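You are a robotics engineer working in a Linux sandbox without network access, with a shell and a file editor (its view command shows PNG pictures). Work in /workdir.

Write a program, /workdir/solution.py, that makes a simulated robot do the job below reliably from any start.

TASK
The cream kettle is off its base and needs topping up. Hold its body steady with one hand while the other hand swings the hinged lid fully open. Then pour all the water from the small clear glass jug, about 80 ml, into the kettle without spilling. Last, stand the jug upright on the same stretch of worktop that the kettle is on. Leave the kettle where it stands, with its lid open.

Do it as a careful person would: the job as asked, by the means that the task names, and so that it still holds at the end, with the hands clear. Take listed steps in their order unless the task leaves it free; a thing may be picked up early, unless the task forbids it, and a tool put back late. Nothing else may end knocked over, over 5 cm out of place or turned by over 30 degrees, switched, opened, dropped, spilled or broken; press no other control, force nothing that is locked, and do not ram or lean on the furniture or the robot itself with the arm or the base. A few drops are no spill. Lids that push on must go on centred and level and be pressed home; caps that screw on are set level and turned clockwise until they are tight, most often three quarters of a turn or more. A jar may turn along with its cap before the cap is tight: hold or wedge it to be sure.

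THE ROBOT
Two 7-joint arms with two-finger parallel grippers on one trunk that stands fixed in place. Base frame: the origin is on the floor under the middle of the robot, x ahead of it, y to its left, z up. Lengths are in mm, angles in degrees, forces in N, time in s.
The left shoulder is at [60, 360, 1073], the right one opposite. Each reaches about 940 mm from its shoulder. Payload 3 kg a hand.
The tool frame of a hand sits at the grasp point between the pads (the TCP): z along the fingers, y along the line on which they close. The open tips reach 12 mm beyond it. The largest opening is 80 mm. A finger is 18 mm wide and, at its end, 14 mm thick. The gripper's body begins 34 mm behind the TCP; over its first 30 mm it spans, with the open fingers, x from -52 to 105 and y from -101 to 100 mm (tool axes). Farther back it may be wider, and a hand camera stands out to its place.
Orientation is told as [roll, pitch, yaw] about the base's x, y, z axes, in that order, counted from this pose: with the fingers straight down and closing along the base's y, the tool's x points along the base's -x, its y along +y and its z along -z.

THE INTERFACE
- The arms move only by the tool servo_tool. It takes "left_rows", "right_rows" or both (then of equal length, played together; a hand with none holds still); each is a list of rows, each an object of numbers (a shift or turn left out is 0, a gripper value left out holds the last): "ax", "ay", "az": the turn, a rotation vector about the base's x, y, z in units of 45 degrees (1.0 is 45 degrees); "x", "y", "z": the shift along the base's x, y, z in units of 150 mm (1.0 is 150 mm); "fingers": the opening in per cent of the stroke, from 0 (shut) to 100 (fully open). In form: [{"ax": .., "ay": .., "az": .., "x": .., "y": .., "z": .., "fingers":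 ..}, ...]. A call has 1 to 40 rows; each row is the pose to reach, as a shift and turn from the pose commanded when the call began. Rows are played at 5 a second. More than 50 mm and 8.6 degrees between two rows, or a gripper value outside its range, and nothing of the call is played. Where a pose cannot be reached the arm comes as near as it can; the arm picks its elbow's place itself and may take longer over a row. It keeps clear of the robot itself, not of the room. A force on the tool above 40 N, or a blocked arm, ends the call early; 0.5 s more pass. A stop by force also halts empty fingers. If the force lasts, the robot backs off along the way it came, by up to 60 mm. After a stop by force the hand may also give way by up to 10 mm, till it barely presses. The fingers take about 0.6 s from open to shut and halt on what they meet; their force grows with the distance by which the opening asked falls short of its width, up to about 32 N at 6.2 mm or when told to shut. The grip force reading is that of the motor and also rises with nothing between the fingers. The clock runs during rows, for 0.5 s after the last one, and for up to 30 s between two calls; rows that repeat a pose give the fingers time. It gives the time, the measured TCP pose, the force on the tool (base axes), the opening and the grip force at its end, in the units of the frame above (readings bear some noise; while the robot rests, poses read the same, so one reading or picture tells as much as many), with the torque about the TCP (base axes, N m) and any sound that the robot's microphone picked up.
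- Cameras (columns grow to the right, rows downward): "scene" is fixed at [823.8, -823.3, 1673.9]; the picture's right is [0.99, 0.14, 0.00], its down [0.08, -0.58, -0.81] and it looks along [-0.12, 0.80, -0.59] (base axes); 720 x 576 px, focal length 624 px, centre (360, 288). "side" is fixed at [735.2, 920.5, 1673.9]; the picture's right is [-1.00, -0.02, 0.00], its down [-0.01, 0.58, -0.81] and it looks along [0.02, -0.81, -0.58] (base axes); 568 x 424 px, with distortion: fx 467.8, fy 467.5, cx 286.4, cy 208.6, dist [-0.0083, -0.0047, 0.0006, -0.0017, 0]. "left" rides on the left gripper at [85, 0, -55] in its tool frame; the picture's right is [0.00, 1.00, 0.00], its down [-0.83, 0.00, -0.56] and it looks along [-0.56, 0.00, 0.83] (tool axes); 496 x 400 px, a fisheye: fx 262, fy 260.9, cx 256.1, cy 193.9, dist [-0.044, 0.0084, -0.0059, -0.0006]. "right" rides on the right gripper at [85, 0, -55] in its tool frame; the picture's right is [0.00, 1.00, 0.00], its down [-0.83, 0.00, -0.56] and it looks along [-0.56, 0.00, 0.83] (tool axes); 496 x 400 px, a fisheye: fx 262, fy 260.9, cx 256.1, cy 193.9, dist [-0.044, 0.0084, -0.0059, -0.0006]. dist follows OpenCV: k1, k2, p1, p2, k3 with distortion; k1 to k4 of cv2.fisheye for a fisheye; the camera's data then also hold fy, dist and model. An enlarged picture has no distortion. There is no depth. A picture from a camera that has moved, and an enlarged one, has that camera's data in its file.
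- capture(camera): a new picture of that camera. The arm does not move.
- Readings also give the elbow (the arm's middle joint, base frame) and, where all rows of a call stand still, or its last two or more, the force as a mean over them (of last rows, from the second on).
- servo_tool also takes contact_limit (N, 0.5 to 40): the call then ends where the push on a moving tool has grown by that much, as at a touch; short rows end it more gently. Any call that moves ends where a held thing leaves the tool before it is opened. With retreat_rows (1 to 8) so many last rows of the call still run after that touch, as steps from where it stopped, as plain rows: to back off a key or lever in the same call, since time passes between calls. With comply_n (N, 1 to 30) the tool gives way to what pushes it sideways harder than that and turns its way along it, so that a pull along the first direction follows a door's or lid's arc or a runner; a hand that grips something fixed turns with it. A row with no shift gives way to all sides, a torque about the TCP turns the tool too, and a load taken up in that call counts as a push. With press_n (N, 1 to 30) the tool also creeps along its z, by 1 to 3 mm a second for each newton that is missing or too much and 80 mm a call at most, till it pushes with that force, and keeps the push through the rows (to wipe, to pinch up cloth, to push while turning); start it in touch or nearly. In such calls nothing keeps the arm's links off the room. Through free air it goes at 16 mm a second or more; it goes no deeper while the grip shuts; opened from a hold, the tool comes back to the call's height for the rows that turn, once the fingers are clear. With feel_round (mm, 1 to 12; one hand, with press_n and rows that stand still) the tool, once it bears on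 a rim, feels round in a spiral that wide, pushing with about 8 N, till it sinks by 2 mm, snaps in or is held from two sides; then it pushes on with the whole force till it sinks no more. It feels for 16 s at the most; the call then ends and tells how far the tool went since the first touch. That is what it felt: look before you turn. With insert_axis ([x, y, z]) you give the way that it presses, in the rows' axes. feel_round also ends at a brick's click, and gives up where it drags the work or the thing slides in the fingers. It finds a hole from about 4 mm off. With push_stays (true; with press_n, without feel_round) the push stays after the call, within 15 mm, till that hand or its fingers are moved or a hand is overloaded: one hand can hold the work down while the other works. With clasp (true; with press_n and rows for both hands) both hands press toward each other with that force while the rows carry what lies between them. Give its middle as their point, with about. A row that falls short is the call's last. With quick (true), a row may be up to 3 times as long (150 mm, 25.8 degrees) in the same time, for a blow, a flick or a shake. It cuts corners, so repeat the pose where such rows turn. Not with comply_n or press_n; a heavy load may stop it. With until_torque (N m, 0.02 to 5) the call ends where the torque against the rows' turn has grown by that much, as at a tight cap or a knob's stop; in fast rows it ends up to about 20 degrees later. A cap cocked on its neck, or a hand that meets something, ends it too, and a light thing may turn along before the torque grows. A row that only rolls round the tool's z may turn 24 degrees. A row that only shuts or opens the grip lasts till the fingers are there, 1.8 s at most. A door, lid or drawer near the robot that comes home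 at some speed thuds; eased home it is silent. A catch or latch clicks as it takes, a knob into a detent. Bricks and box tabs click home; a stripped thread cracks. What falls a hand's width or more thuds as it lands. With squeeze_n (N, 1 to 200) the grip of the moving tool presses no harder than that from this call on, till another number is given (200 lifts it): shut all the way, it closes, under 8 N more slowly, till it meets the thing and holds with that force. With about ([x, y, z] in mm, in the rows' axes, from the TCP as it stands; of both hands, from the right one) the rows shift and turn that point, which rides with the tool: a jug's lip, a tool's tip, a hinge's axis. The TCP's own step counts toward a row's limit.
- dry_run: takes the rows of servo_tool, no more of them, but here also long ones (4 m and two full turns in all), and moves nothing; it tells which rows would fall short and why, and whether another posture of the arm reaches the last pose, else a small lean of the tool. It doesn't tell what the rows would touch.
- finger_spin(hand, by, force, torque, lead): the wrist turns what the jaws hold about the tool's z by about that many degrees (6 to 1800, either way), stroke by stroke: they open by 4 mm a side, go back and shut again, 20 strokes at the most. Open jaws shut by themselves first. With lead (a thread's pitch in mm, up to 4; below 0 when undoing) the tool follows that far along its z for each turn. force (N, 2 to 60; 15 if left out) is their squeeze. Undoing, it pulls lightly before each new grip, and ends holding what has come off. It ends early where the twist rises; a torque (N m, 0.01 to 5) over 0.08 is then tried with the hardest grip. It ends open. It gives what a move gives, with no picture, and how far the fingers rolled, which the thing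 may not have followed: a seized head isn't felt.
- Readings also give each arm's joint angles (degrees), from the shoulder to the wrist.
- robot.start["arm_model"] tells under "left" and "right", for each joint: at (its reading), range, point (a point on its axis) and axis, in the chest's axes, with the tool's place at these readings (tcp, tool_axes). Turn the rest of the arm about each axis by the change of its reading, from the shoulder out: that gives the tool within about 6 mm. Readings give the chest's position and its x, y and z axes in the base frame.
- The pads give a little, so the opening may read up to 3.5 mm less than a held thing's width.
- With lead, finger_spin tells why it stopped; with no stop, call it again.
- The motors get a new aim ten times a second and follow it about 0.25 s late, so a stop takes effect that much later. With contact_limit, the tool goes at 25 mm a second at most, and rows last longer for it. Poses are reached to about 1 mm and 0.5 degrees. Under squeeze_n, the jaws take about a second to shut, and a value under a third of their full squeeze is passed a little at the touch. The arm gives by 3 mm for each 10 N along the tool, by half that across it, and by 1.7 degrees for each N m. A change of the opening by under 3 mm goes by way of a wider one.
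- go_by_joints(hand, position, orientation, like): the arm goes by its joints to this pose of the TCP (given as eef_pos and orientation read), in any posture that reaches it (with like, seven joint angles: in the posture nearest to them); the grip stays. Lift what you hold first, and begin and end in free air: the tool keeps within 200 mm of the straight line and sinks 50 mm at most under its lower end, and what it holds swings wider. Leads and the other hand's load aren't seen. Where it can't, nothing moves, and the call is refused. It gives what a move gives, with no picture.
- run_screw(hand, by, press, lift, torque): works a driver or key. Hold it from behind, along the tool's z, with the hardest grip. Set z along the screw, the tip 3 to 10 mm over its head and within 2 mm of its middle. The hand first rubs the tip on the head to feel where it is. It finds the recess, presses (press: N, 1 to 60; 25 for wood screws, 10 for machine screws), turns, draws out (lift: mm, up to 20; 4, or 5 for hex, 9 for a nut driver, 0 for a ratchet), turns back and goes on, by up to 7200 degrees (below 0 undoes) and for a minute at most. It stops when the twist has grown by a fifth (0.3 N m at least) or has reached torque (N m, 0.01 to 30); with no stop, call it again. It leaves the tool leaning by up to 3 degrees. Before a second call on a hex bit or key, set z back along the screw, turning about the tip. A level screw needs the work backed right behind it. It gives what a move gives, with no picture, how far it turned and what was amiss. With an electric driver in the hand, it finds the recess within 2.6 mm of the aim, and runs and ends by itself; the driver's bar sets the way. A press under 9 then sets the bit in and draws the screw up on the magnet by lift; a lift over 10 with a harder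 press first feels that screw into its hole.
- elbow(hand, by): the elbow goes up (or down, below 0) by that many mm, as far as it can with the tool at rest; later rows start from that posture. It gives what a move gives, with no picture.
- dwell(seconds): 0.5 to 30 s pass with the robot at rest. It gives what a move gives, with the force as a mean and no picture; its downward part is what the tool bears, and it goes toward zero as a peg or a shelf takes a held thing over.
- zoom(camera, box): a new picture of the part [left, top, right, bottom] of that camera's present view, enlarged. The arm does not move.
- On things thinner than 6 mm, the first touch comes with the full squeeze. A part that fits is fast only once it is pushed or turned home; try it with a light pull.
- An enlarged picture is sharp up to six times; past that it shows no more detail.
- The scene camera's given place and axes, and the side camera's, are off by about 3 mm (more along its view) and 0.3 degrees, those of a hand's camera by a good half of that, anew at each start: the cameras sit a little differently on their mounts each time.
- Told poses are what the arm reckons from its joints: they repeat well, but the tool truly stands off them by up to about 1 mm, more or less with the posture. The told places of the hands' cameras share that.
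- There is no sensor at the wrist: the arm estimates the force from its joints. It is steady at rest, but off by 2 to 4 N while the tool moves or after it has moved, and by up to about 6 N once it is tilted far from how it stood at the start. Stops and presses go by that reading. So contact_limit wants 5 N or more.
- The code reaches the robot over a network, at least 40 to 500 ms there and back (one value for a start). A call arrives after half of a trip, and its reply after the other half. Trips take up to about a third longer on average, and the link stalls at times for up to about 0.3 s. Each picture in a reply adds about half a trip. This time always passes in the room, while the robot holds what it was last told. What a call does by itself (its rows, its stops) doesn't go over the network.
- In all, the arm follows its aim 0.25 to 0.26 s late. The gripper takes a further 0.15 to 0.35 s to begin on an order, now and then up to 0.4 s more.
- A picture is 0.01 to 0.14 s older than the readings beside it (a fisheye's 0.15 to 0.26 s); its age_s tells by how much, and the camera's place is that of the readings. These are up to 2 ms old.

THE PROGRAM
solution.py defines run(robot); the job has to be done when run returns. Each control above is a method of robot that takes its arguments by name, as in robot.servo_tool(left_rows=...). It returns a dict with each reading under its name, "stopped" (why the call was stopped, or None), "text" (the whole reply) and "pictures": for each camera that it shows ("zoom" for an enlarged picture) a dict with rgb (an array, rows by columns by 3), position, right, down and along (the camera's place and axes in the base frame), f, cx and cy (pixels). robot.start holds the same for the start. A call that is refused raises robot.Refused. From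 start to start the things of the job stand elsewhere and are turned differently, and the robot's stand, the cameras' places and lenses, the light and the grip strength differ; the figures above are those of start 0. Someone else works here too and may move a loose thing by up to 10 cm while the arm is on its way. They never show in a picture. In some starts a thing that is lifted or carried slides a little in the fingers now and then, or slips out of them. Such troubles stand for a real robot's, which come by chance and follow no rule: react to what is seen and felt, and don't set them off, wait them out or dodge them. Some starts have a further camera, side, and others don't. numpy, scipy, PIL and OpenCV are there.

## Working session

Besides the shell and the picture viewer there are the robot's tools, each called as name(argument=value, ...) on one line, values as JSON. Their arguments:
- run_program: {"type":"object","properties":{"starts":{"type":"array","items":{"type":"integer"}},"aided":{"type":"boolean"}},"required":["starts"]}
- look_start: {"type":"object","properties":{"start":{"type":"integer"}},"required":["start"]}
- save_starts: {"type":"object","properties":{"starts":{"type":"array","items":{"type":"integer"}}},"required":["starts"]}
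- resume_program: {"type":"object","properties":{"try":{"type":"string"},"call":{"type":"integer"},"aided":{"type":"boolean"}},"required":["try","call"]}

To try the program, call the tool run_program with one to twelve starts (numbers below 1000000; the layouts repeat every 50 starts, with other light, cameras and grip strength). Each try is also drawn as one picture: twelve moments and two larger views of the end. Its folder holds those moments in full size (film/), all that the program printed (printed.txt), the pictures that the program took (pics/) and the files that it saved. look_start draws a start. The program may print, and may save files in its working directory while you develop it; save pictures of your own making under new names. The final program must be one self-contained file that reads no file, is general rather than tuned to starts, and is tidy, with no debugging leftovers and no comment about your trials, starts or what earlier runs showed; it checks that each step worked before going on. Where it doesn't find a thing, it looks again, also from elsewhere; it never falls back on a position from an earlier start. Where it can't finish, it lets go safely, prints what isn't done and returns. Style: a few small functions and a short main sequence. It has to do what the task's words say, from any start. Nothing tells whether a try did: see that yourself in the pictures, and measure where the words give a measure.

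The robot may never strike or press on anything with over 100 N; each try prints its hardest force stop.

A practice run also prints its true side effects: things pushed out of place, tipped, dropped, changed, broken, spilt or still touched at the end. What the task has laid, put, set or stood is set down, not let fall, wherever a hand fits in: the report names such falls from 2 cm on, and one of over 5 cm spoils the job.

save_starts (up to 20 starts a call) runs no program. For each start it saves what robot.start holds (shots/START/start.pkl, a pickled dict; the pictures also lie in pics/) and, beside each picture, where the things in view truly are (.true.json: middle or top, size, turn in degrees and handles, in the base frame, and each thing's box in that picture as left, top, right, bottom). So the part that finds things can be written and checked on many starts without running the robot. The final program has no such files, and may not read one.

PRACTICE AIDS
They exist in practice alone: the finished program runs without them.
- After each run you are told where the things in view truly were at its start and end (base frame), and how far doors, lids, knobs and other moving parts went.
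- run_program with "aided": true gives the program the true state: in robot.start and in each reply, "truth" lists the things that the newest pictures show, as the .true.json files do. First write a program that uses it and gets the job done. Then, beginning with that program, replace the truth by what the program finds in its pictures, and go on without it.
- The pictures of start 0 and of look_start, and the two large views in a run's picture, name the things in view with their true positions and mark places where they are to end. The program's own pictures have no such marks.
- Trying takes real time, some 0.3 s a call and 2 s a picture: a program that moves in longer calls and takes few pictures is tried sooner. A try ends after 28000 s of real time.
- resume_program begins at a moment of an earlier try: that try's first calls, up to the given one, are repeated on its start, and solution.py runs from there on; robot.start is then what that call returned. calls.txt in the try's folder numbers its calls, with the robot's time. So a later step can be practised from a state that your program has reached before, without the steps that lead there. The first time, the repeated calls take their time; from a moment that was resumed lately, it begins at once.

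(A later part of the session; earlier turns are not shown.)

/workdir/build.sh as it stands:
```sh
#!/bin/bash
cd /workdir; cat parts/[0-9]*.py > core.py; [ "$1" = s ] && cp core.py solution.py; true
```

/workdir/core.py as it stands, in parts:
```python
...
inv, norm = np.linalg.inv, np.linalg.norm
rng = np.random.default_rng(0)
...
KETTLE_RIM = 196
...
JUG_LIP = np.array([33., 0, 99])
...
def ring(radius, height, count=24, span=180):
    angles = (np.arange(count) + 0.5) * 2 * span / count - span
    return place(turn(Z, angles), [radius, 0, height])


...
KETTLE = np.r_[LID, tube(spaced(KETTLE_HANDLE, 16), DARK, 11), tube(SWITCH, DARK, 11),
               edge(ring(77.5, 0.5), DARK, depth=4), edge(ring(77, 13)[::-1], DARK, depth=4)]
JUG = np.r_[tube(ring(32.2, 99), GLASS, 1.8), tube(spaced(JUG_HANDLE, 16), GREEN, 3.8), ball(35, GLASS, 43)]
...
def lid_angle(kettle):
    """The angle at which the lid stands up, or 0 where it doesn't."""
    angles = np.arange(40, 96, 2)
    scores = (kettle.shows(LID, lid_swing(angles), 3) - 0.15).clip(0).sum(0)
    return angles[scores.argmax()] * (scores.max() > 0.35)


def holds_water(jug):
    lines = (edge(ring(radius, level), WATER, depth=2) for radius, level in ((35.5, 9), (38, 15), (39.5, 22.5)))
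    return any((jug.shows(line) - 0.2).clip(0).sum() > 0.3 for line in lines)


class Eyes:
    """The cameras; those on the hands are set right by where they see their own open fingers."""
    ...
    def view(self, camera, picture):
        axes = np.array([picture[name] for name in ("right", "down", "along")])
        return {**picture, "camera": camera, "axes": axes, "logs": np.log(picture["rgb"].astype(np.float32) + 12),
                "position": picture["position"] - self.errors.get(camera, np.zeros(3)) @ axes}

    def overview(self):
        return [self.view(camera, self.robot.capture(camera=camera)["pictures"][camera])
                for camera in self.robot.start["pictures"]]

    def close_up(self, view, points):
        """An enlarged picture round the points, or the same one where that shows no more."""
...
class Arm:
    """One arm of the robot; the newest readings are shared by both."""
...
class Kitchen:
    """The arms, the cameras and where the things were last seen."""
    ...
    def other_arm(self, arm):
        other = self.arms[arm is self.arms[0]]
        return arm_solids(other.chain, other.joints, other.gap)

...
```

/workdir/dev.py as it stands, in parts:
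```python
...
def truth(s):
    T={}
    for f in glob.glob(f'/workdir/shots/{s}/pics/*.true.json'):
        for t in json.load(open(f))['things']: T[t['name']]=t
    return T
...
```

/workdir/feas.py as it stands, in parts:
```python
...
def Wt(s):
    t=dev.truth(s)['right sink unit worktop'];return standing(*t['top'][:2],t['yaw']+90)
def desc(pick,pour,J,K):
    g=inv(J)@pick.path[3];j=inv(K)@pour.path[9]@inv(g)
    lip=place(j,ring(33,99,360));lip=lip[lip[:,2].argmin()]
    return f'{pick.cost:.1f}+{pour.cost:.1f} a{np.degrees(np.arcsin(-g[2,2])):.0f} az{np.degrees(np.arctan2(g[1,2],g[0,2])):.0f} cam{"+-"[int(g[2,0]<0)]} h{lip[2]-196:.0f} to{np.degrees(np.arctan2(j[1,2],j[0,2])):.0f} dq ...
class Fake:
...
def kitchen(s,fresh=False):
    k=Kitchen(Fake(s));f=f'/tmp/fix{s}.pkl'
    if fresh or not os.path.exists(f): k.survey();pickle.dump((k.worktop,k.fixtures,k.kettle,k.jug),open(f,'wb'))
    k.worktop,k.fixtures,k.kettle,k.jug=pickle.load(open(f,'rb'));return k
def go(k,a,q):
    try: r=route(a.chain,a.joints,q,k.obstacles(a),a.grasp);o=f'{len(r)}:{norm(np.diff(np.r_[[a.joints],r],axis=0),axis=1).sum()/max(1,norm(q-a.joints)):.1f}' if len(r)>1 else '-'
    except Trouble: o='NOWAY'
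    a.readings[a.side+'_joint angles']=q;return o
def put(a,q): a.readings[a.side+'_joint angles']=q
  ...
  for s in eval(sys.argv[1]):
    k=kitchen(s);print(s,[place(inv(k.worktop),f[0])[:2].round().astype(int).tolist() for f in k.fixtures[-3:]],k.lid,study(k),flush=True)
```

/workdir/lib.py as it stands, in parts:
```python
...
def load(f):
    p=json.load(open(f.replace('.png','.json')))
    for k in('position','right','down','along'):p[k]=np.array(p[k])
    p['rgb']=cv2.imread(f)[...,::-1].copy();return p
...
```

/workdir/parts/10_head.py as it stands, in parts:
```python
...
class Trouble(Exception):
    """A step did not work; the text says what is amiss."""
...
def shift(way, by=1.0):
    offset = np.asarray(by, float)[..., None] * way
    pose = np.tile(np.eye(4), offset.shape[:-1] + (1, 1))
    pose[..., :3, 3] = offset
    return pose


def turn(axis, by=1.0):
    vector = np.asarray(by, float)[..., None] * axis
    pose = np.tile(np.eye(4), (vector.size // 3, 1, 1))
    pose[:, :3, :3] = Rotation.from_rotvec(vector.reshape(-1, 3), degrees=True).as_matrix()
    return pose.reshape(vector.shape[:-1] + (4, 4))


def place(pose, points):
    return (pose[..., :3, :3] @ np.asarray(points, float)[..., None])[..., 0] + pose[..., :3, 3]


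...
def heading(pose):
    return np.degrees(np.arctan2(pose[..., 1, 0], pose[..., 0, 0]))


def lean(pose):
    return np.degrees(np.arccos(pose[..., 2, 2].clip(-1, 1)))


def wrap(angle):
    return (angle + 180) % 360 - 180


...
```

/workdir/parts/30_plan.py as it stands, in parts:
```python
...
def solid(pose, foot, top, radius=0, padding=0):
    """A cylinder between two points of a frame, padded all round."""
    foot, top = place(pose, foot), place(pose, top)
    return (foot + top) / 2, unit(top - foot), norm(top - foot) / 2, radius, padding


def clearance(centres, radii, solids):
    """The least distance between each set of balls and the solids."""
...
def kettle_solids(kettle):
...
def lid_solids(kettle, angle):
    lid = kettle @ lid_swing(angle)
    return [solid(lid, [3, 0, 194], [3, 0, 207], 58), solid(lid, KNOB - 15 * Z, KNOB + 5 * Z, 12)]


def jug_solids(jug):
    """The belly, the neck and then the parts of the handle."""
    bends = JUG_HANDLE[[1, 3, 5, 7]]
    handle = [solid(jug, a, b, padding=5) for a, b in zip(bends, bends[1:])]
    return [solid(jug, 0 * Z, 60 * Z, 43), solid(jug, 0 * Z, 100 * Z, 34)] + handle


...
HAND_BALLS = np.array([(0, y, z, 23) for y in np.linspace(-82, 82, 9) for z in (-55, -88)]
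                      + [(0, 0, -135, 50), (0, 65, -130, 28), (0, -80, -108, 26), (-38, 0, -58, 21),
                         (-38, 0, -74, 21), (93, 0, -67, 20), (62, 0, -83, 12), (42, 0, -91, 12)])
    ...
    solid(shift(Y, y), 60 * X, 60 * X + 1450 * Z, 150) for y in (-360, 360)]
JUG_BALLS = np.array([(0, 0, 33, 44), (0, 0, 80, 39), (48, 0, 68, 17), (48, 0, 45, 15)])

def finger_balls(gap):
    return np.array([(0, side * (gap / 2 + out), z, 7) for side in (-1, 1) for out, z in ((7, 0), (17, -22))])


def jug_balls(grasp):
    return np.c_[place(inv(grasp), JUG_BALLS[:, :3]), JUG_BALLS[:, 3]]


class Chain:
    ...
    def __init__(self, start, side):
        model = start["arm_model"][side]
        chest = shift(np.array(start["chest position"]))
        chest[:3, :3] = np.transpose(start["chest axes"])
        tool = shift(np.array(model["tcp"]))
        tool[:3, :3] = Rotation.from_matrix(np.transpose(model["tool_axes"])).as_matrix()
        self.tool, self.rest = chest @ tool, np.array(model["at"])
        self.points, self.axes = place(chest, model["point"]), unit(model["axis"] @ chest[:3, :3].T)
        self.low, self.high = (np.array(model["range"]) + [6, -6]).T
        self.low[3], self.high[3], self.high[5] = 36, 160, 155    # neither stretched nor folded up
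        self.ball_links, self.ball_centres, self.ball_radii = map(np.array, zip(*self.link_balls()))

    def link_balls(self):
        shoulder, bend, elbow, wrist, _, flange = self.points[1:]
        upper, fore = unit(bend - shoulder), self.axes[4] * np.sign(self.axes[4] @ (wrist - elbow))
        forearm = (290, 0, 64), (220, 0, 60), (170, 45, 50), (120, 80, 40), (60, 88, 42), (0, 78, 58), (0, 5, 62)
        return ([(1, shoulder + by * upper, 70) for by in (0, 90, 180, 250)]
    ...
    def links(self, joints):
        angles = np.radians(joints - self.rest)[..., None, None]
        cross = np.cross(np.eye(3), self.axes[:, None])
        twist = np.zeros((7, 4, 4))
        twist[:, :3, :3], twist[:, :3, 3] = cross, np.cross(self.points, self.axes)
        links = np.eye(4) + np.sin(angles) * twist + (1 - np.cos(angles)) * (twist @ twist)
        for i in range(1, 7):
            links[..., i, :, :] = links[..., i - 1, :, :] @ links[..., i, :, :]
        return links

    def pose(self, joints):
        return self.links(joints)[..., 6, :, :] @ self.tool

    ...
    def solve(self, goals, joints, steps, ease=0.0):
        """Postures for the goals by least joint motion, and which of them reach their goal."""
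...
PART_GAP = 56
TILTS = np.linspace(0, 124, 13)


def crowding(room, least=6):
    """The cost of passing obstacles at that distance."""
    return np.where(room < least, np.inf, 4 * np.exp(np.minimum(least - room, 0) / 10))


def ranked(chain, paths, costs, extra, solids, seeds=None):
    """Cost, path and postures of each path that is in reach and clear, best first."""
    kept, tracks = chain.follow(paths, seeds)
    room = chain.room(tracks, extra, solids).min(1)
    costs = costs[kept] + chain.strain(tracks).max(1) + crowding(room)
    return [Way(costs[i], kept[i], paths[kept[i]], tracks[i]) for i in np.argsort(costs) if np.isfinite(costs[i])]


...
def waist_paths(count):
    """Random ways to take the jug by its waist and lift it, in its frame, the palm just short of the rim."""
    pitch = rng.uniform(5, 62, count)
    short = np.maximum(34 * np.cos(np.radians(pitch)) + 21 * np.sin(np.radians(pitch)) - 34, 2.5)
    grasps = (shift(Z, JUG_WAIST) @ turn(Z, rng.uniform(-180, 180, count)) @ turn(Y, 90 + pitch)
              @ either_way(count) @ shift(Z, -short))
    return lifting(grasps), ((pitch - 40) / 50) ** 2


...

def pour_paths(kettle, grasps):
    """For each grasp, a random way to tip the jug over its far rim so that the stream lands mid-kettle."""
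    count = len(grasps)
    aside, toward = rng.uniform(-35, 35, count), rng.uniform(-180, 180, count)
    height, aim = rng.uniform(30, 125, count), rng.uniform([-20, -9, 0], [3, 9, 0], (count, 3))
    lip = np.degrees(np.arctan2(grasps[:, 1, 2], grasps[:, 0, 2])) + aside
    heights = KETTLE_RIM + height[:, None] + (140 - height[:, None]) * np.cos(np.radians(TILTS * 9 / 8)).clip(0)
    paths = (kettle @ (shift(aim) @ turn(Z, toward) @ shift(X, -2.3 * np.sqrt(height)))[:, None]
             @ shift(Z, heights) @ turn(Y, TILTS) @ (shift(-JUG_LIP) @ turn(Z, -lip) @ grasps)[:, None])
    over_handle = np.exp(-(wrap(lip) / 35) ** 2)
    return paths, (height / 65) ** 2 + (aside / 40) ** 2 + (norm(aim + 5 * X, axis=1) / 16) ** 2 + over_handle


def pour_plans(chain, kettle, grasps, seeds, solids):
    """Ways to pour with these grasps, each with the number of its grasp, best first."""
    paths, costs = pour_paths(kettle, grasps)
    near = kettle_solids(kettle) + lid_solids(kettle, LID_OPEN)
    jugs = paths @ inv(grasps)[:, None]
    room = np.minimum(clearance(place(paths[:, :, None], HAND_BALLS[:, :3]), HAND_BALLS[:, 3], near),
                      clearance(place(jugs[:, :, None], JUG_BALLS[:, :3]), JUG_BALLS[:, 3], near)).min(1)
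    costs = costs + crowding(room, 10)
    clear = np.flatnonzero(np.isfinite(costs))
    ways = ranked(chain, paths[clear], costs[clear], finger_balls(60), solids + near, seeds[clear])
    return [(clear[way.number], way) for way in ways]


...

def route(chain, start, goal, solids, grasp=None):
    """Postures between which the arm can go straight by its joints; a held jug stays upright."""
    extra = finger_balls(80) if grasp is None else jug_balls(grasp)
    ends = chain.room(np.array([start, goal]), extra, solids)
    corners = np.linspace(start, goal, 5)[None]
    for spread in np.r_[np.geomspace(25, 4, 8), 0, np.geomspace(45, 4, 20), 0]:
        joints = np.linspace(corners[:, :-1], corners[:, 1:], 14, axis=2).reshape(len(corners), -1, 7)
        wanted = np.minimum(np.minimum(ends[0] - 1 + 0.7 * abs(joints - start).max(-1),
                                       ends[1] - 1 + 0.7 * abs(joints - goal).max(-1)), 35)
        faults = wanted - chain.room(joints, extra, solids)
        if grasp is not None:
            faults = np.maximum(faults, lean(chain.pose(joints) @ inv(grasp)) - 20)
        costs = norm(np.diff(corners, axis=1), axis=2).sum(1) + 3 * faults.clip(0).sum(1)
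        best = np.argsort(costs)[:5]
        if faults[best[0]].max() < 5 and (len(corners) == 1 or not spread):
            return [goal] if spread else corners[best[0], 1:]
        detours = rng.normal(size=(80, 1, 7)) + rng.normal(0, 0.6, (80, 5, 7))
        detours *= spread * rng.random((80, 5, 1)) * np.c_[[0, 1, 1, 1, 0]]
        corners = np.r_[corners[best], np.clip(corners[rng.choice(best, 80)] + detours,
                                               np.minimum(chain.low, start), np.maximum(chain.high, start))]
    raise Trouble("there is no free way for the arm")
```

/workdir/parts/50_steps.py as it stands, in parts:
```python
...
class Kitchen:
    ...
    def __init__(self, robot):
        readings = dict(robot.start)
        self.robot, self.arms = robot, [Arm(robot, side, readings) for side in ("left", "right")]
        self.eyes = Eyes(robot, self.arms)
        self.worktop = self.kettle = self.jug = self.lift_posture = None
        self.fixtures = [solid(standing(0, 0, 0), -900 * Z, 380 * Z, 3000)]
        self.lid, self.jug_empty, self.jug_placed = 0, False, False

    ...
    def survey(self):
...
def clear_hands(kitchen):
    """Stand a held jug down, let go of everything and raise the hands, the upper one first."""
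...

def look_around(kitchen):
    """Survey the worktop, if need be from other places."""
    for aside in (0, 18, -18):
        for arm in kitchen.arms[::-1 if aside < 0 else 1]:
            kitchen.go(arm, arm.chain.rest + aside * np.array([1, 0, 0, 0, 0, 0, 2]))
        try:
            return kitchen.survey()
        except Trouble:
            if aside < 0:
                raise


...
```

```bash
cd /workdir && python3 - <<'EOF'
s=open('/workdir/parts/30_plan.py').read()
a=s.index('def pour_paths');b=s.index('def pour_plans')
s=s[:a]+'''def pour_paths(kettle, grasps):
    """For each grasp, a random way to tip the jug so that the stream misses the hand and lands mid-kettle."""
    count = len(grasps)
    aside, toward = rng.uniform(-90, 90, count), rng.uniform(-180, 180, count)
    height, aim = rng.uniform(45, 125, count), rng.uniform([-16, -9, 0], [3, 9, 0], (count, 3))
    lip = np.degrees(np.arctan2(grasps[:, 1, 2], grasps[:, 0, 2])) + aside
    tipping = turn(Y, TILTS) @ (shift(-JUG_LIP) @ turn(Z, -lip) @ grasps)[:, None]
    heights = KETTLE_RIM + height[:, None] + (200 - height[:, None]) * (1 - TILTS / 72).clip(0)
    paths = kettle @ (shift(aim) @ turn(Z, toward) @ shift(X, -2.3 * np.sqrt(height)))[:, None] @ shift(Z, heights) @ tipping
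    hand = np.r_[HAND_BALLS, finger_balls(63)]
    dry = clearance(place(tipping[:, TILTS > 70, None], hand[:, :3]), hand[:, 3], STREAM).min(1)
    over_handle = np.exp(-(wrap(lip) / 35) ** 2)
    return paths, ((height / 65) ** 2 + ((abs(aside) - 70) / 60) ** 2 + (norm(aim + 5 * X, axis=1) / 16) ** 2
                   + over_handle + crowding(dry, 10) / 2)


'''+s[b:]
s=s.replace("TILTS = np.linspace(0, 124, 13)\n","TILTS = np.linspace(0, 124, 13)\nSTREAM = [solid(np.eye(4), 0 * Z, end) for end in ([8, 0, -130], [45, 0, -130], [18, 0, -25])]\n")
s=s.replace("pitch = rng.uniform(5, 62, count)","pitch = rng.uniform(5, 55, count)").replace("((pitch - 40) / 50) ** 2","((pitch - 30) / 50) ** 2")
a=s.index('def route')
s=s[:a]+'''def detours(chain, corners, size):
    """Random variations of routes, with their stops shifted in space, bent at the joints or pulled straight."""
    stops = corners[:, 1:-1]
    amounts = rng.random((3, len(corners), 1, 1)) ** 2 * rng.random((3,) + stops.shape[:2] + (1,))
    bent = (stops + amounts[0] * ((corners[:, :-2] + corners[:, 2:]) / 2 - stops)
            + amounts[1] * rng.normal(0, 40 * size, (len(corners), 1, 7))).reshape(-1, 7)
    offsets = size * amounts[2] * rng.normal([0, 0, 200], 200, (len(corners), 1, 3))
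    stops = chain.solve(shift(offsets.reshape(-1, 3)) @ chain.pose(bent), bent, 3)[0].reshape(stops.shape)
    return np.concatenate([corners[:, :1], stops, corners[:, -1:]], 1)


def route(chain, start, goal, solids, grasp=None):
    """Postures between which the arm can go straight by its joints; a held jug stays upright."""
    extra = finger_balls(80) if grasp is None else jug_balls(grasp)
    ends = chain.room(np.array([start, goal]), extra, solids)
    corners = np.linspace(start, goal, 5)[None]
    for size in [1, 1, 1, 0.7, 0.5, 0.4, 0.3, 0.2, 0.2, 2] * 4:
        joints = np.linspace(corners[:, :-1], corners[:, 1:], 14, axis=2).reshape(len(corners), -1, 7)
        wanted = np.minimum(ends[0] + 0.4 * abs(joints - start).max(-1), ends[1] + 0.4 * abs(joints - goal).max(-1))
        room = chain.room(joints, extra, solids)
        tilt = 0 * room if grasp is None else lean(chain.pose(joints) @ inv(grasp))
        faults = (np.minimum(wanted - 4, 20) - room).clip(0) + (tilt - 30).clip(0)
        unease = (np.minimum(wanted, 45) - room).clip(0) + (tilt - 12).clip(0)
        best = np.argsort(norm(np.diff(corners, axis=1), axis=2).sum(1) + (5 * faults + 0.3 * unease).sum(1))[:5]
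        if not faults[best[0]].any() and (len(corners) == 1 or size > 1):
            return corners[best[0], 1:] if size > 1 else [goal]
        corners = np.r_[corners[best], detours(chain, corners[rng.choice(best, 70)], size)]
    raise Trouble("there is no free way for the arm")

'''
open('/workdir/parts/30_plan.py','w').write(s)
s=open('/workdir/feas.py').read()
s=s.replace("print(s,[place(inv(k.worktop),f[0])[:2].round().astype(int).tolist() for f in k.fixtures[-3:]],k.lid,study","print(s,study")
open('/workdir/feas.py','w').write(s)
EOF
./build.sh; export OMP_NUM_THREADS=1; (timeout 570 python3 feas.py "range(15)" > /tmp/a.txt 2>&1 & timeout 570 python3 feas.py "range(15,30)" > /tmp/b.txt 2>&1; wait); cat /tmp/a.txt /tmp/b.txt
```

```text
0  lH 2.7+3.6 4:1.0 - - 4:1.1 9s | l 2.2+6.5 a45 az176 cam- h102 to91 dq49 - - L0.7 4:1.0 - 7s
1  lS 3.6+4.0 - - 4:1.0 - 9s | l 1.8+5.3 a8 az-50 cam+ h92 to52 dq37 - 4:1.1 L0.8 4:1.1 - 11s
2  lH 2.0+3.8 - - - - 4s | r 1.7+4.6 a37 az8 cam- h75 to-65 dq83 4:1.0 - L1.3 4:1.0 4:1.0 14s
3  lH 1.8+3.2 - - - - 6s | r 2.4+5.9 a40 az138 cam- h94 to-85 dq58 4:1.2 NOWAY L0.8 NOWAY 4:1.1 33s
4  rH 2.3+2.8 4:1.0 - 4:1.0 4:1.0 12s | r 1.6+7.9 a6 az-8 cam+ h107 to-87 dq59 4:1.0 4:1.3 L2.5 4:1.4 4:1.1 16s
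5  lS 3.8+3.7 - - - - 6s | l 0.7+5.5 a43 az-18 cam- h79 to53 dq54 - 4:1.0 L0.6 4:1.0 - 7s
6  lH 2.0+2.7 - - - - 8s | l 1.4+7.2 a10 az34 cam+ h123 to-79 dq35 - 4:1.2 L1.0 4:1.3 - 13s
7  lH 1.9+2.8 - - - - 6s | r 4.6+7.8 a30 az-147 cam- h108 to67 dq55 4:1.2 4:1.2 L2.4 4:1.2 4:1.1 22s
8  lS 3.6+3.9 - - - - 6s | l 2.0+4.5 a45 az145 cam- h66 to-66 dq84 - - L0.5 - - 8s
9  lH 2.1+3.2 - - - - 5s | r 3.9+4.7 a38 az163 cam- h104 to-66 dq103 4:1.0 4:1.0 L1.2 4:1.1 - 16s
10  lS 2.9+4.4 4:1.0 - - 4:1.0 14s | r 1.4+5.1 a13 az-19 cam+ h90 to-59 dq50 4:1.0 - L1.0 4:1.1 - 13s
11  lS 3.3+3.8 - - - - 7s | l 2.1+4.4 a44 az138 cam- h63 to-63 dq34 - - L0.7 - - 3s
12  lH 2.1+2.8 - - - - 8s | l 2.1+10.3 a8 az-52 cam+ h114 to83 dq49 - 4:1.0 L1.0 4:1.0 - 17s
13  lH 2.1+2.9 4:1.0 - - 4:1.0 12s | l 1.3+7.7 a10 az-26 cam+ h124 to11 dq62 - - L0.9 - - 7s
14  lS 3.0+3.7 - - - - 6s | l 0.6+6.5 a40 az35 cam+ h97 to94 dq98 - 4:1.0 L0.2 4:1.0 - 12s
15  lH 2.0+4.3 - - - - 1s | NOJUG 9s
16  lS 3.0+3.7 - - - - 7s | l 1.6+5.5 a9 az-35 cam+ h93 to-55 dq30 4:1.0 - L1.2 - 4:1.0 11s
17  rH 2.0+2.9 4:1.0 - - 4:1.1 10s | r 5.2+8.9 a27 az-21 cam- h75 to24 dq145 4:1.1 NOWAY L5.4 NOWAY 4:1.1 33s
18  lH 2.1+2.8 4:1.1 - - 4:1.1 10s | r 1.7+9.0 a18 az-34 cam+ h108 to-71 dq79 4:1.0 4:1.2 L1.4 4:1.2 4:1.0 17s
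19  rH 2.0+2.6 - - - - 7s | l 2.6+5.3 a9 az31 cam+ h85 to-51 dq43 - - L1.1 - - 5s
20  rH 2.1+2.8 4:1.0 - - 4:1.0 12s | l 2.0+5.0 a9 az-42 cam+ h98 to-41 dq79 - - L1.4 - - 6s
21  lH 2.2+2.8 4:1.0 - - 4:1.0 12s | r 1.2+7.6 a40 az39 cam- h123 to-87 dq58 4:1.0 4:1.0 L0.9 4:1.0 4:1.0 19s
22  lH 2.1+2.8 4:1.1 - - 4:1.1 13s | l 0.8+6.0 a19 az25 cam+ h94 to-57 dq40 - - L0.7 - - 5s
23  lS 3.0+4.5 - - - - 6s | l 2.2+6.1 a50 az-44 cam- h80 to65 dq23 4:1.0 4:1.6 L0.9 4:1.5 4:1.0 18s
24  lH 1.8+3.7 - - - - 4s | NOJUG 10s
25  lS 2.9+3.8 - - - - 6s | l 1.3+6.6 a18 az44 cam+ h95 to-64 dq47 - 4:1.0 L0.6 4:1.0 - 13s
26  lH 2.1+2.8 4:1.1 - - 4:1.1 10s | l 1.3+8.8 a7 az-0 cam+ h79 to-28 dq79 - - L1.1 - 4:1.0 6s
27  lH 3.0+2.7 4:1.1 - - 4:1.1 7s | l 1.1+5.2 a36 az-42 cam- h113 to-65 dq74 - 4:1.0 L1.1 4:1.0 - 9s
28  lH 1.9+3.1 - - - - 4s | r 2.9+5.2 a15 az57 cam+ h105 to70 dq73 4:1.0 4:1.1 L1.2 4:1.1 4:1.0 16s
29  lS 3.0+4.7 - - - - 4s | r 1.0+4.7 a20 az-24 cam+ h90 to-65 dq67 4:1.0 4:1.0 L0.8 4:1.0 4:1.0 11s
```

```bash
cd /workdir && cat > why.py <<'EOF'
from feas import *
for s in eval(sys.argv[1]):
    k=kitchen(s);K,J=k.kettle,k.jug;print(s,'K',K[:2,3].round(),round(heading(K)),'J',J[:2,3].round(),round(heading(J)))
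    for a in k.arms:
        paths,costs=waist_paths(3000);S=k.fixtures+k.other_arm(a);near=kettle_solids(K)+lid_solids(K,81)
        for name,sol in(('table',S[:1]),('fix',S),('kettle',S+near),('all',S+near+jug_solids(J)[2:])):
            P=ranked(a.chain,J@paths,costs,finger_balls(72),sol)
            z=np.array([p.path[3][:3,2] for p in P]).reshape(-1,3)
            print('  ',a.side[0],name,len(P),np.histogram(np.degrees(np.arctan2(z[:,1],z[:,0])),12,(-180,180))[0],np.histogram(np.degrees(np.arcsin(-z[:,2])),5,(5,55))[0])
        g=np.repeat(paths[:,3],3,0);W=pour_plans(a.chain,K,g,a.chain.rest+rng.normal(size=(len(g),7))*[25,15,30,10,50,20,90],S)
        z=np.array([w.path[0][:3,2] for i,w in W]).reshape(-1,3)
        asd=[wrap(np.degrees(np.arctan2(*(w.path[9]@inv(g[i]))[1::-1,2])-np.arctan2(*w.path[0][1::-1,2]))) for i,w in W]
        print('   pours',len(W),np.histogram(np.degrees(np.arctan2(z[:,1],z[:,0])),12,(-180,180))[0],np.histogram(np.degrees(np.arcsin(-z[:,2])),5,(5,55))[0],np.histogram(asd,9,(-90,90))[0],[round(w.cost,1) for i,w in W[:3]])
print(a.chain.low,a.chain.high)
EOF
python3 why.py "[15,24,17,12]" | sed 's/np.float64//g'
```

```text
15 K [641. -67.] 47 J [666. 377.] 7
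   l table 1102 [  0  32 136 156 174 107  87 126 127 127  30   0] [127 118 270 274 313]
   l fix 1053 [  0  21 108 151 176 108  87 124 125 124  29   0] [120 108 243 278 304]
   l kettle 1012 [  0  23 122 156 170 106  87 124 114  79  31   0] [ 92  99 247 263 311]
   l all 653 [  0  26  17  25 168 107  88 127  76   0  19   0] [ 61  65 170 155 202]
   pours 0 [0 0 0 0 0 0 0 0 0 0 0 0] [0 0 0 0 0] [0 0 0 0 0 0 0 0 0] []
   r table 0 [0 0 0 0 0 0 0 0 0 0 0 0] [0 0 0 0 0]
   r fix 0 [0 0 0 0 0 0 0 0 0 0 0 0] [0 0 0 0 0]
   r kettle 0 [0 0 0 0 0 0 0 0 0 0 0 0] [0 0 0 0 0]
   r all 0 [0 0 0 0 0 0 0 0 0 0 0 0] [0 0 0 0 0]
   pours 356 [  0   0   0   0   1  49  81 105  75  42   3   0] [ 87 103  75  59  32] [31 62 33 29 16 30 54 57 44] [(3.9), (3.9), (4.4)]
24 K [586. -12.] 58 J [810. 166.] 177
   l table 792 [  0   0  46 159 115 103 172 146  51   0   0   0] [ 72  84 191 213 232]
   l fix 470 [  0   0   0   0  91 108 158 113   0   0   0   0] [ 44  49 122 128 127]
   l kettle 162 [ 0  0  0  0 89 55 18  0  0  0  0  0] [13 15 40 37 57]
   l all 108 [ 0  0  0  0 57 37 14  0  0  0  0  0] [ 0  0 18 32 58]
   pours 14 [0 0 0 0 3 4 1 6 0 0 0 0] [12  2  0  0  0] [1 0 0 0 0 0 4 4 5] [(6.1), (7.2), (7.4)]
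   r table 216 [ 0  0  0  0  0 12 78 88 38  0  0  0] [29 34 80 62 11]
   r fix 168 [ 0  0  0  0  0 11 79 78  0  0  0  0] [16 27 63 48 14]
   r kettle 0 [0 0 0 0 0 0 0 0 0 0 0 0] [0 0 0 0 0]
   r all 0 [0 0 0 0 0 0 0 0 0 0 0 0] [0 0 0 0 0]
   pours 349 [  0   0   0   0   2  27  60 102  96  45  17   0] [78 91 69 70 41] [40 54 44 32 20 31 50 52 26] [(3.7), (4.5), (4.5)]
17 K [637.  31.] 161 J [520. 242.] 7
   l table 1311 [131 170 160 141  42   5  31 129 152 119 120 111] [116 153 328 342 372]
   l fix 1300 [122 166 163 139  40   6  30 127 135 122 129 121] [117 159 310 336 378]
   l kettle 814 [116 169 160 138  41   2  50  84  15   0   0  39] [ 60  98 171 195 290]
   l all 396 [ 38 112  30  15  42   1  37  76  20   0   0  25] [  8  20  57 103 208]
   pours 5 [0 0 3 2 0 0 0 0 0 0 0 0] [2 2 1 0 0] [0 1 4 0 0 0 0 0 0] [(6.9), (8.6), (9.6)]
   r table 768 [  0   0   0   0  29 126 107  99 146 151 110   0] [ 75  90 187 197 219]
   r fix 758 [  0   0   0   0  25 122 108  92 144 166 101   0] [ 81  87 183 197 210]
   r kettle 319 [  0   0   0   0  28 120 111  52   8   0   0   0] [29 30 79 89 92]
   r all 315 [  0   0   0   0  27 123 112  48   5   0   0   0] [33 33 76 84 89]
   pours 25 [ 0  0  0  0  0  0  0  0  5 20  0  0] [22  3  0  0  0] [0 0 0 0 6 8 7 1 3] [(6.1), (6.5), (6.6)]
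12 K [ 637. -118.] 124 J [725. 125.] -25
   l table 883 [  0   9 152 156 119  79 137 136  95   0   0   0] [ 92  97 208 226 260]
   l fix 867 [  0  12 124 146 135  80 134 140  96   0   0   0] [ 79  98 210 231 249]
   l kettle 562 [  0  12 124 149 130  65  77   5   0   0   0   0] [ 35  49 152 144 182]
   l all 471 [  0   0  33 138 131  85  80   4   0   0   0   0] [ 36  47 111 131 146]
   pours 1 [0 0 1 0 0 0 0 0 0 0 0 0] [1 0 0 0 0] [0 1 0 0 0 0 0 0 0] [(9.3)]
   r table 700 [  0   0   0   0  55 144 120 131 141 109   0   0] [ 75  83 199 175 168]
   r fix 664 [  0   0   0   0  52 141 121 130 119 101   0   0] [ 65  71 200 169 159]
   r kettle 156 [  0   0   0   0  45 109   2   0   0   0   0   0] [13 14 55 42 32]
   r all 160 [  0   0   0   0  44 115   1   0   0   0   0   0] [16 13 54 44 33]
   pours 91 [ 0  0  0  0  0  1  2  9 29 49  1  0] [59 22  9  1  0] [ 3  0  0  1  9 19 25 12 22] [(4.5), (4.8), (5.0)]
[-158.  -93. -158.   36. -158.  -27. -203.] [158.  93. 158. 160. 158. 155. 113.]
```

```bash
cd /workdir && python3 - <<'EOF'
from feas import *
for n in('scene','side'):
    print(n,[np.round(Fake(s).start['pictures'][n]['position'],-1).astype(int).tolist() for s in range(30) if n in Fake(s).start['pictures']])
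for h in('left','right'):
    A=np.array([Fake(s).start[h+'_eef_pos']+Fake(s).start[h+'_orientation']+Fake(s).start[h+'_joint angles'] for s in range(30)]);np.set_printoptions(suppress=True);print(A.min(0),A.max(0))
# room corner from start 5's scene picture
v=Fake(5).start['pictures']['scene'];r=dev.ray(v,202/0.62,(800-714)/0.62);W=Wt(5);o=place(inv(W),v['position']);r=r@W[:3,:3];print(o+r*(308-o[0])/r[0])
v=Fake(17).start['pictures']['scene'];r=dev.ray(v,(980-892)/0.62,(790-714)/0.62);W=Wt(17);o=place(inv(W),v['position']);r=r@W[:3,:3];print(o+r*(308-o[0])/r[0])
EOF
```

```text
scene [[820, -820, 1670], [620, -860, 1720], [670, -850, 1740], [860, 800, 1860], [860, 820, 1920], [510, 780, 1800], [430, 890, 1770], [830, -610, 1930], [600, 850, 1740], [960, 780, 1900], [290, -720, 1710], [750, -750, 1850], [680, -590, 1980], [760, 690, 1930], [960, -680, 1920], [950, 800, 1800], [990, -660, 1910], [840, 1110, 1980], [910, 600, 1970], [860, -330, 1740], [580, 890, 1760], [920, -690, 1870], [730, -670, 1920], [960, 840, 1770], [710, -870, 1770], [820, -600, 1960], [830, 770, 1920], [730, -660, 1920], [790, -840, 2270], [1030, -850, 1760]]
side [[740, 920, 1670], [790, 1210, 1910], [730, 910, 1740], [970, -850, 1690], [790, -670, 1920], [380, 1360, 2250], [280, 1380, 2330], [960, 950, 2200], [440, -860, 1740], [720, -650, 1890], [990, 1350, 2350], [980, 760, 1840], [780, 650, 1980], [740, -640, 1930], [750, 1160, 1880], [830, -740, 1800], [820, 860, 1780], [900, -850, 1780], [740, -670, 1970], [-170, 1100, 1660], [910, -700, 1760], [820, 760, 1870], [710, 730, 1920], [410, 570, 2030], [710, 730, 1880], [960, 840, 1850], [900, -650, 1870], [970, 770, 1920], [940, 640, 2000], [340, 1080, 1950]]
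[ 323.    23.8 1337.9   -0.2   -0.1   -0.1  -12.7  -25.8   -5.3   72.4
   -2.2  100.   -18. ] [ 534.   496.  1442.6    0.2    0.2    0.1   43.8   -4.7   15.4  103.
    3.6  117.8   49.7]
[ 327.6 -380.4 1316.    -0.1   -0.1   -0.1    0.   -28.4   -4.5   76.5
   -1.7   96.7   -2.1] [ 548.9    3.2 1444.1    0.1    0.1    0.    40.5   -1.6   16.3  102.3
    3.6  117.8   45.6]
[  308.         -1017.19613359   -89.03292814]
[  308.        -1076.4315749  -127.780022 ]
```

```bash
cd /workdir && python3 - <<'EOF'
s=open('/workdir/parts/30_plan.py').read()
s=s.replace('self.tool, self.rest = chest @ tool, np.array(model["at"])','self.tool, self.reference = chest @ tool, np.array(model["at"])')
s=s.replace("angles = np.radians(joints - self.rest)","angles = np.radians(joints - self.reference)")
s=s.replace('''zip(*self.link_balls()))
''','''zip(*self.link_balls()))
        x, y, z, yaw = (LOOKOUTS * ([1, 1, 1, 1] if side == "left" else [1, -1, 1, -1])).T
        self.lookouts = self.solve(shift(np.c_[x, y, z]) @ turn(Z, yaw) @ turn(Y, 180),
                                   np.tile([0, -20, 0, 85, 0, 110, 0], (len(x), 1)), 20)[0]
        self.rest = self.lookouts[0]
''')
s=s.replace('''JUG_BALLS = np''','''LOOKOUTS = np.array([(410, 420, 1420, -25), (480, 170, 1390, 0), (560, 330, 1380, -40)])    # x, y, z, yaw on the left
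JUG_BALLS = np''')
s=s.replace('''# wall
''','''# back wall
            solid(worktop, -1000 * Y, -1900 * Y, 3000),                  # side wall
''')
open('/workdir/parts/30_plan.py','w').write(s)
s=open('/workdir/parts/50_steps.py').read()
a=s.index('def look_around');b=s.index('def run')
s=s[:a]+'''def look_around(kitchen, lookout=0):
    """Survey the worktop, if need be from other places."""
    for arm in kitchen.arms:
        kitchen.go(arm, arm.chain.lookouts[lookout])
    try:
        kitchen.survey()
    except Trouble:
        if lookout + 1 == len(LOOKOUTS):
            raise
        look_around(kitchen, lookout + 1)
        clear_hands(kitchen)


'''+s[b:]
open('/workdir/parts/50_steps.py','w').write(s)
s=open('/workdir/feas.py').read()
s=s.replace("=pickle.load(open(f,'rb'));return k","=pickle.load(open(f,'rb'))\n    for a in k.arms: put(a,a.chain.rest)\n    return k")
open('/workdir/feas.py','w').write(s)
EOF
./build.sh; python3 -c "
from feas import *
k=kitchen(0);print([a.chain.lookouts.round() for a in k.arms])"; export OMP_NUM_THREADS=1; (timeout 570 python3 feas.py "range(15)" > /tmp/a.txt 2>&1 & timeout 570 python3 feas.py "range(15,30)" > /tmp/b.txt 2>&1; wait); cat /tmp/a.txt /tmp/b.txt
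```

```text
[array([[  2., -24.,  -7.,  90.,  -3., 114., -31.],
       [  6.,  -9.,  16.,  80.,   3., 108.,  22.],
       [  6.,  -2.,  -2.,  74.,  -0., 108., -37.]]), array([[  2., -24.,  -7.,  90.,  -3., 114., -31.],
       [  6.,  -9.,  16.,  80.,   3., 108.,  22.],
       [  6.,  -2.,  -2.,  74.,  -0., 108., -37.]])]
0  lH 2.8+3.4 4:1.0 - - 4:1.0 9s | l 2.1+6.6 a45 az-132 cam- h102 to91 dq26 - 4:1.0 L0.7 4:1.0 - 9s
1  lS 3.9+4.0 - - - - 6s | l 1.8+5.6 a9 az-49 cam+ h75 to-45 dq50 - - L0.9 - - 8s
2  lH 2.1+3.8 - - - - 4s | r 1.2+5.2 a41 az23 cam- h107 to67 dq72 4:1.0 4:1.0 L1.1 4:1.1 4:1.0 17s
3  lH 2.0+3.2 - - - - 8s | r 2.9+5.6 a42 az129 cam- h107 to-84 dq59 4:1.0 4:1.1 L1.0 4:1.1 4:1.0 17s
4  rH 2.2+2.8 - - - - 7s | r 2.2+7.4 a35 az-53 cam- h122 to80 dq73 4:1.0 - L1.7 - 4:1.0 17s
5  lS 3.9+3.5 - - - - 7s | r 1.0+5.1 a17 az-13 cam+ h97 to-64 dq45 4:1.0 - L0.8 - 4:1.0 7s
6  lH 2.1+2.8 - - - - 8s | r 0.7+8.7 a38 az6 cam+ h101 to-100 dq75 4:1.0 4:1.0 L0.6 4:1.0 4:1.0 18s
7  lH 2.1+2.8 - - - - 5s | r 4.8+7.5 a28 az-133 cam- h124 to13 dq47 4:1.0 4:1.1 L3.3 4:1.3 4:1.0 20s
8  lS 3.9+4.4 - - - - 8s | l 2.1+5.1 a43 az146 cam- h51 to-85 dq55 - - L0.5 4:1.0 - 13s
9  lH 2.4+3.3 - - - - 6s | r 4.2+4.2 a39 az153 cam- h60 to60 dq104 - - L1.4 4:1.0 4:1.0 14s
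10  lS 3.3+4.7 - - - - 6s | r 1.4+5.2 a12 az-41 cam+ h94 to-61 dq51 4:1.0 - L0.9 - 4:1.0 8s
11  lS 3.4+4.2 - - - - 7s | l 1.7+5.2 a53 az166 cam- h74 to76 dq39 - 4:1.1 L0.5 4:1.1 - 13s
12  lH 2.2+2.7 - - - - 8s | l 2.8+7.3 a17 az30 cam+ h123 to-85 dq54 - 4:1.1 L1.1 4:1.0 - 14s
13  lH 2.1+3.0 4:1.0 - - 4:1.0 12s | r 1.4+6.7 a10 az4 cam+ h120 to82 dq33 4:1.0 - L1.2 - 4:1.0 11s
14  lS 3.3+3.5 - - - - 6s | r 2.0+5.3 a6 az-45 cam+ h124 to-38 dq43 - - L1.4 - - 8s
15  lH 2.1+4.5 - - - - 1s | l 1.3+5.7 a9 az42 cam+ h121 to29 dq71 - 4:1.1 L1.0 4:1.1 - 9s
16  lS 3.0+3.3 - - - - 7s | l 1.4+5.9 a17 az-45 cam+ h108 to-51 dq40 - - L0.8 - - 7s
17  rH 2.4+2.9 4:1.0 - - 4:1.0 12s | l 1.7+8.3 a48 az-139 cam- h117 to84 dq51 - 4:1.0 L0.7 4:1.0 - 12s
18  lH 2.1+3.0 4:1.0 - - 4:1.0 9s | r 1.7+8.3 a10 az-24 cam+ h114 to-81 dq61 4:1.0 4:1.1 L1.6 4:1.1 4:1.0 17s
19  rH 2.2+2.6 - - - - 7s | l 2.0+5.5 a10 az34 cam+ h60 to-53 dq40 - - L1.1 - - 5s
20  rH 2.1+2.8 - - - - 8s | l 2.6+4.9 a12 az-58 cam+ h69 to-49 dq49 - - L1.0 - - 5s
21  lH 2.4+2.8 4:1.0 - - 4:1.0 11s | r 2.1+6.8 a12 az48 cam+ h106 to-61 dq76 4:1.0 4:1.1 L1.2 4:1.1 4:1.0 16s
22  rH 2.1+2.9 - - - - 8s | l 2.0+4.4 a6 az13 cam+ h55 to-46 dq39 - - L1.1 - - 2s
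23  lH 4.7+3.0 - - - - 6s | l 1.8+6.4 a47 az-136 cam- h102 to-88 dq67 - 4:1.0 L0.5 4:1.0 - 13s
24  lH 1.9+3.8 - - - - 5s | l 4.4+8.9 a33 az150 cam- h124 to-57 dq59 - 4:1.2 L2.6 4:1.4 - 14s
25  lS 3.0+3.6 - - - - 8s | l 0.9+6.2 a43 az35 cam- h116 to-66 dq72 - 4:1.0 L0.5 4:1.0 - 14s
26  lH 2.3+2.7 4:1.1 - - 4:1.1 13s | l 2.0+8.4 a8 az21 cam+ h87 to7 dq72 - - L1.3 - - 8s
27  lH 3.1+2.8 4:1.0 - - 4:1.0 8s | r 1.5+4.1 a7 az-0 cam+ h55 to-41 dq23 4:1.0 4:1.0 L1.3 - 4:1.0 13s
28  lH 2.1+3.1 - - - - 4s | r 1.5+6.7 a49 az43 cam- h101 to-90 dq72 4:1.0 4:1.0 L0.7 4:1.0 - 15s
29  lH 5.7+3.5 - - - - 6s | r 0.8+5.5 a28 az-23 cam+ h113 to-70 dq60 4:1.0 4:1.0 L0.7 4:1.0 4:1.0 13s
```

```bash
cd /workdir && cat > devrun.py <<'EOF'
import sys,time,pickle; sys.path.insert(0,'/workdir')
from core import *
import core, dev, tracer, feas
def f(a): return np.round(np.asarray(a,float),2).tolist()
def instrument(robot,film=True):
    robot=tracer.Tr(robot);log=open('log.txt','w');n=[0]
    def say(*a): print(robot.n,*a,file=log,flush=True)
    inspect=core.Eyes.inspect
    def ins(s,views,outline,guess):
        r=inspect(s,views,outline,guess);name='K' if outline is KETTLE else 'J';T=None;e=''
        try:
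            T=(dev.kettle_truth if name=='K' else dev.jug_truth)(robot.truth);d=inv(T)@r.pose;e=f'err {d[0,3]:.1f} {d[1,3]:.1f} {heading(d):.1f}'
        except KeyError: pass
        lid=robot.truth.get('kettle lid',{}).get('now')
        x=f'lid {lid_angle(r)}/{lid}' if name=='K' else f'water {holds_water(r)}'
        say(name,e,f(r.scores),'' if r.sure else 'UNSURE',x);n[0]+=1
        pickle.dump(dict(name=name,views=[{k:(cv2.imencode('.png',v)[1] if k=='rgb' else v) for k,v in w.items() if k!='logs'} for w in r.views],guess=guess,fits=r.fits,truth=T,lid=lid,empty=K[0].jug_empty),open(f'sight{n[0]:02d}.pkl','wb'))
        return r
    core.Eyes.inspect=ins
    K=[None];init=core.Kitchen.__init__
    def ini(s,r): init(s,r);K[0]=s
    core.Kitchen.__init__=ini
    bp=core.best_plan
    def best(p,c):
        t=time.time();r=bp(p,c);k=K[0]
        if len(r)==4: say('plan lid',r[2].side,'spout' if (inv(k.kettle)@r[0].path[-1])[0,3]<0 else 'handle',f([r[0].cost,r[1].cost]))
        if len(r)==3:
            g=inv(k.jug)@r[0].path[3];w=r[1]
            say('plan jug',r[2].side,feas.desc(r[0],r[1],k.jug,k.kettle),'aside',round(wrap(np.degrees(np.arctan2(*(w.path[9]@inv(g))[1::-1,2])-np.arctan2(*w.path[0][1::-1,2])))))
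        return r
    core.best_plan=best
    slide=core.Arm.slide
    def inhand(a,tag):
        k=K[0];J=a.pose@inv(a.grasp);V=[k.eyes.view('scene',robot.start['pictures']['scene'])] if tag=='mid' else k.eyes.overview()
        pts=place(J,JUG[:,:3])
        if tag=='mid': pts=np.r_[pts,place(k.kettle,ring(60,196))]
        V=[k.eyes.close_up(v,pts) for v in V];j=robot.truth.get('glass jug')
        if j:
            say('held',tag,'off',np.round(j['centre']-place(J,[11.5,0,50])).tolist(),'tilt',j['tilt'],round(lean(J)),'gap',a.gap);n[0]+=1
            if tag!='mid': pickle.dump(dict(tag=tag,side=a.side,views=[{k:(cv2.imencode('.png',v)[1] if k=='rgb' else v) for k,v in w.items() if k!='logs'} for w in V],tool=a.pose,grasp=a.grasp,truth=j),open(f'held{n[0]:02d}.pkl','wb'))
    def sl(a,goals,speed=100,spin=30,**o):
        if film and a.grasp is not None and spin<10:
            r=slide(a,goals[:2],speed,spin,**o);inhand(a,'mid');r=r and slide(a,goals[2:],speed,spin,**o);inhand(a,'end');return r
        if film and a.grasp is not None and 'contact_limit' in o: inhand(a,'down')
        return slide(a,goals,speed,spin,**o)
    core.Arm.slide=sl
    return robot
def run(robot):
    core.run(instrument(robot))
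EOF
cp devrun.py solution.py
```

```text
(no output)
```

run_program(starts=[0,1,4,19], aided=true)

```text
start 0: the program ran to its end; ended at 1 s after 2 calls; force stops 0; side effects: none; picture: runs/012_start0/film.png
truly, at the start (base frame, mm): kettle middle [692.0, 60.0, 1008.0], turned -87.0 degrees; kettle lid middle [691.0, 88.0, 1109.0], turned to -0.0 degrees (shut 0.0, open 82.0); glass jug middle [756.0, 386.0, 960.0], turned 95.0 degrees; right sink unit worktop top [838.0, 27.0, 910.0], turned -90.0 degrees
truly, at the end (base frame, mm): kettle middle [692.0, 60.0, 1008.0], turned -87.0 degrees; kettle lid middle [691.0, 88.0, 1109.0], turned to -0.0 degrees (shut 0.0, open 82.0); glass jug middle [756.0, 386.0, 960.0], turned 95.0 degrees; right sink unit worktop top [838.0, 27.0, 910.0], turned -90.0 degrees
truly, parts that move: kettle lid turns from 0 (shut) to 82 (open) degrees: -0 at the start, -0 to -0 on the way, -0 at the end
Setback: there is no free way for the arm.
Setback: there is no free way for the arm.
Setback: there is no free way for the arm.
Setback: there is no free way for the arm.
Setback: there is no free way for the arm.
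Setback: there is no free way for the arm.
Setback: there is no free way for the arm.
Setback: there is no free way for the arm.
Setback: there is no free way for the arm.
Setback: there is no free way for the arm.
Setback: there is no free way for the arm.
Not done: opening the lid, pouring the water, standing the jug down.

start 1: the program ran to its end; ended at 0 s after 2 calls; force stops 0; side effects: none; picture: runs/012_start1/film.png
truly, at the start (base frame, mm): kettle middle [571.0, -181.0, 1008.0], turned -45.0 degrees; kettle lid middle [552.0, -161.0, 1109.0], turned to -0.0 degrees (shut 0.0, open 82.0); glass jug middle [625.0, 133.0, 960.0], turned 80.0 degrees; right sink unit worktop top [788.0, 27.0, 910.0], turned -90.0 degrees; kettle switch middle [519.0, -266.0, 932.0], turned to -0.0 degrees (shut 0.0, open 14.0)
truly, at the end (base frame, mm): kettle middle [571.0, -181.0, 1008.0], turned -45.0 degrees; kettle lid middle [552.0, -161.0, 1109.0], turned to -0.0 degrees (shut 0.0, open 82.0); glass jug middle [625.0, 133.0, 960.0], turned 80.0 degrees; right sink unit worktop top [788.0, 27.0, 910.0], turned -90.0 degrees; kettle switch middle [519.0, -266.0, 932.0], turned to -0.0 degrees (shut 0.0, open 14.0)
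truly, parts that move: kettle lid turns from 0 (shut) to 82 (open) degrees: -0 at the start, -0 to -0 on the way, -0 at the end; kettle switch turns from 0 (shut) to 14 (open) degrees: -0 at the start, -0 to -0 on the way, -0 at the end
Setback: there is no free way for the arm.
Setback: there is no free way for the arm.
Setback: there is no free way for the arm.
Setback: there is no free way for the arm.
Setback: there is no free way for the arm.
Setback: there is no free way for the arm.
Setback: there is no free way for the arm.
Setback: there is no free way for the arm.
Setback: there is no free way for the arm.
Setback: there is no free way for the arm.
Setback: there is no free way for the arm.
Not done: opening the lid, pouring the water, standing the jug down.

start 4: the program ran to its end; ended at 1 s after 2 calls; force stops 0; side effects: none; picture: runs/012_start4/film.png
truly, at the start (base frame, mm): kettle middle [627.0, 20.0, 1008.0], turned -134.0 degrees; kettle lid middle [647.0, 40.0, 1109.0], turned to -0.0 degrees (shut 0.0, open 82.0); glass jug middle [517.0, 401.0, 960.0], turned 91.0 degrees; right sink unit worktop top [788.0, 78.0, 910.0], turned -90.0 degrees
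truly, at the end (base frame, mm): kettle middle [627.0, 20.0, 1008.0], turned -134.0 degrees; kettle lid middle [647.0, 40.0, 1109.0], turned to -0.0 degrees (shut 0.0, open 82.0); glass jug middle [517.0, 401.0, 960.0], turned 91.0 degrees; right sink unit worktop top [788.0, 78.0, 910.0], turned -90.0 degrees
truly, parts that move: kettle lid turns from 0 (shut) to 82 (open) degrees: -0 at the start, -0 to -0 on the way, -0 at the end
Setback: there is no free way for the arm.
Setback: there is no free way for the arm.
Setback: there is no free way for the arm.
Setback: there is no free way for the arm.
Setback: there is no free way for the arm.
Setback: there is no free way for the arm.
Setback: there is no free way for the arm.
Setback: there is no free way for the arm.
Setback: there is no free way for the arm.
Setback: there is no free way for the arm.
Setback: there is no free way for the arm.
Not done: opening the lid, pouring the water, standing the jug down.

start 19: the program ran to its end; ended at 2 s after 3 calls; force stops 0; side effects: none; picture: runs/012_start19/film.png
truly, at the start (base frame, mm): kettle middle [544.0, 270.0, 1008.0], turned -101.0 degrees; kettle lid middle [549.0, 297.0, 1109.0], turned to -0.0 degrees (shut 0.0, open 82.0); glass jug middle [522.0, 630.0, 960.0], turned -47.0 degrees; right sink unit worktop top [573.0, 541.0, 910.0], turned -45.0 degrees
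truly, at the end (base frame, mm): kettle middle [544.0, 270.0, 1008.0], turned -101.0 degrees; kettle lid middle [549.0, 297.0, 1109.0], turned to -0.0 degrees (shut 0.0, open 82.0); glass jug middle [522.0, 630.0, 960.0], turned -47.0 degrees; right sink unit worktop top [573.0, 541.0, 910.0], turned -45.0 degrees
truly, parts that move: kettle lid turns from 0 (shut) to 82 (open) degrees: -0 at the start, -0 to -0 on the way, -0 at the end
Setback: there is no free way for the arm.
Setback: there is no free way for the arm.
Setback: there is no free way for the arm.
Setback: there is no free way for the arm.
Setback: there is no free way for the arm.
Setback: there is no free way for the arm.
Setback: there is no free way for the arm.
Setback: there is no free way for the arm.
Setback: there is no free way for the arm.
Setback: there is no free way for the arm.
Setback: there is no free way for the arm.
Not done: opening the lid, pouring the water, standing the jug down.
```

```bash
cd /workdir && sed -i 's/        self.fixtures = \[solid(standing(0, 0, 0), -900 \* Z, 380 \* Z, 3000)\]/        self.fixtures = []/' parts/50_steps.py && ./build.sh && python3 -c "
from feas import *
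for s in (0,1,4,19):
    k=Kitchen(Fake(s));print([go(k,a,a.chain.rest) for a in k.arms])"
```

```text
['-', '-']
['-', '-']
['-', '-']
['-', '-']
```

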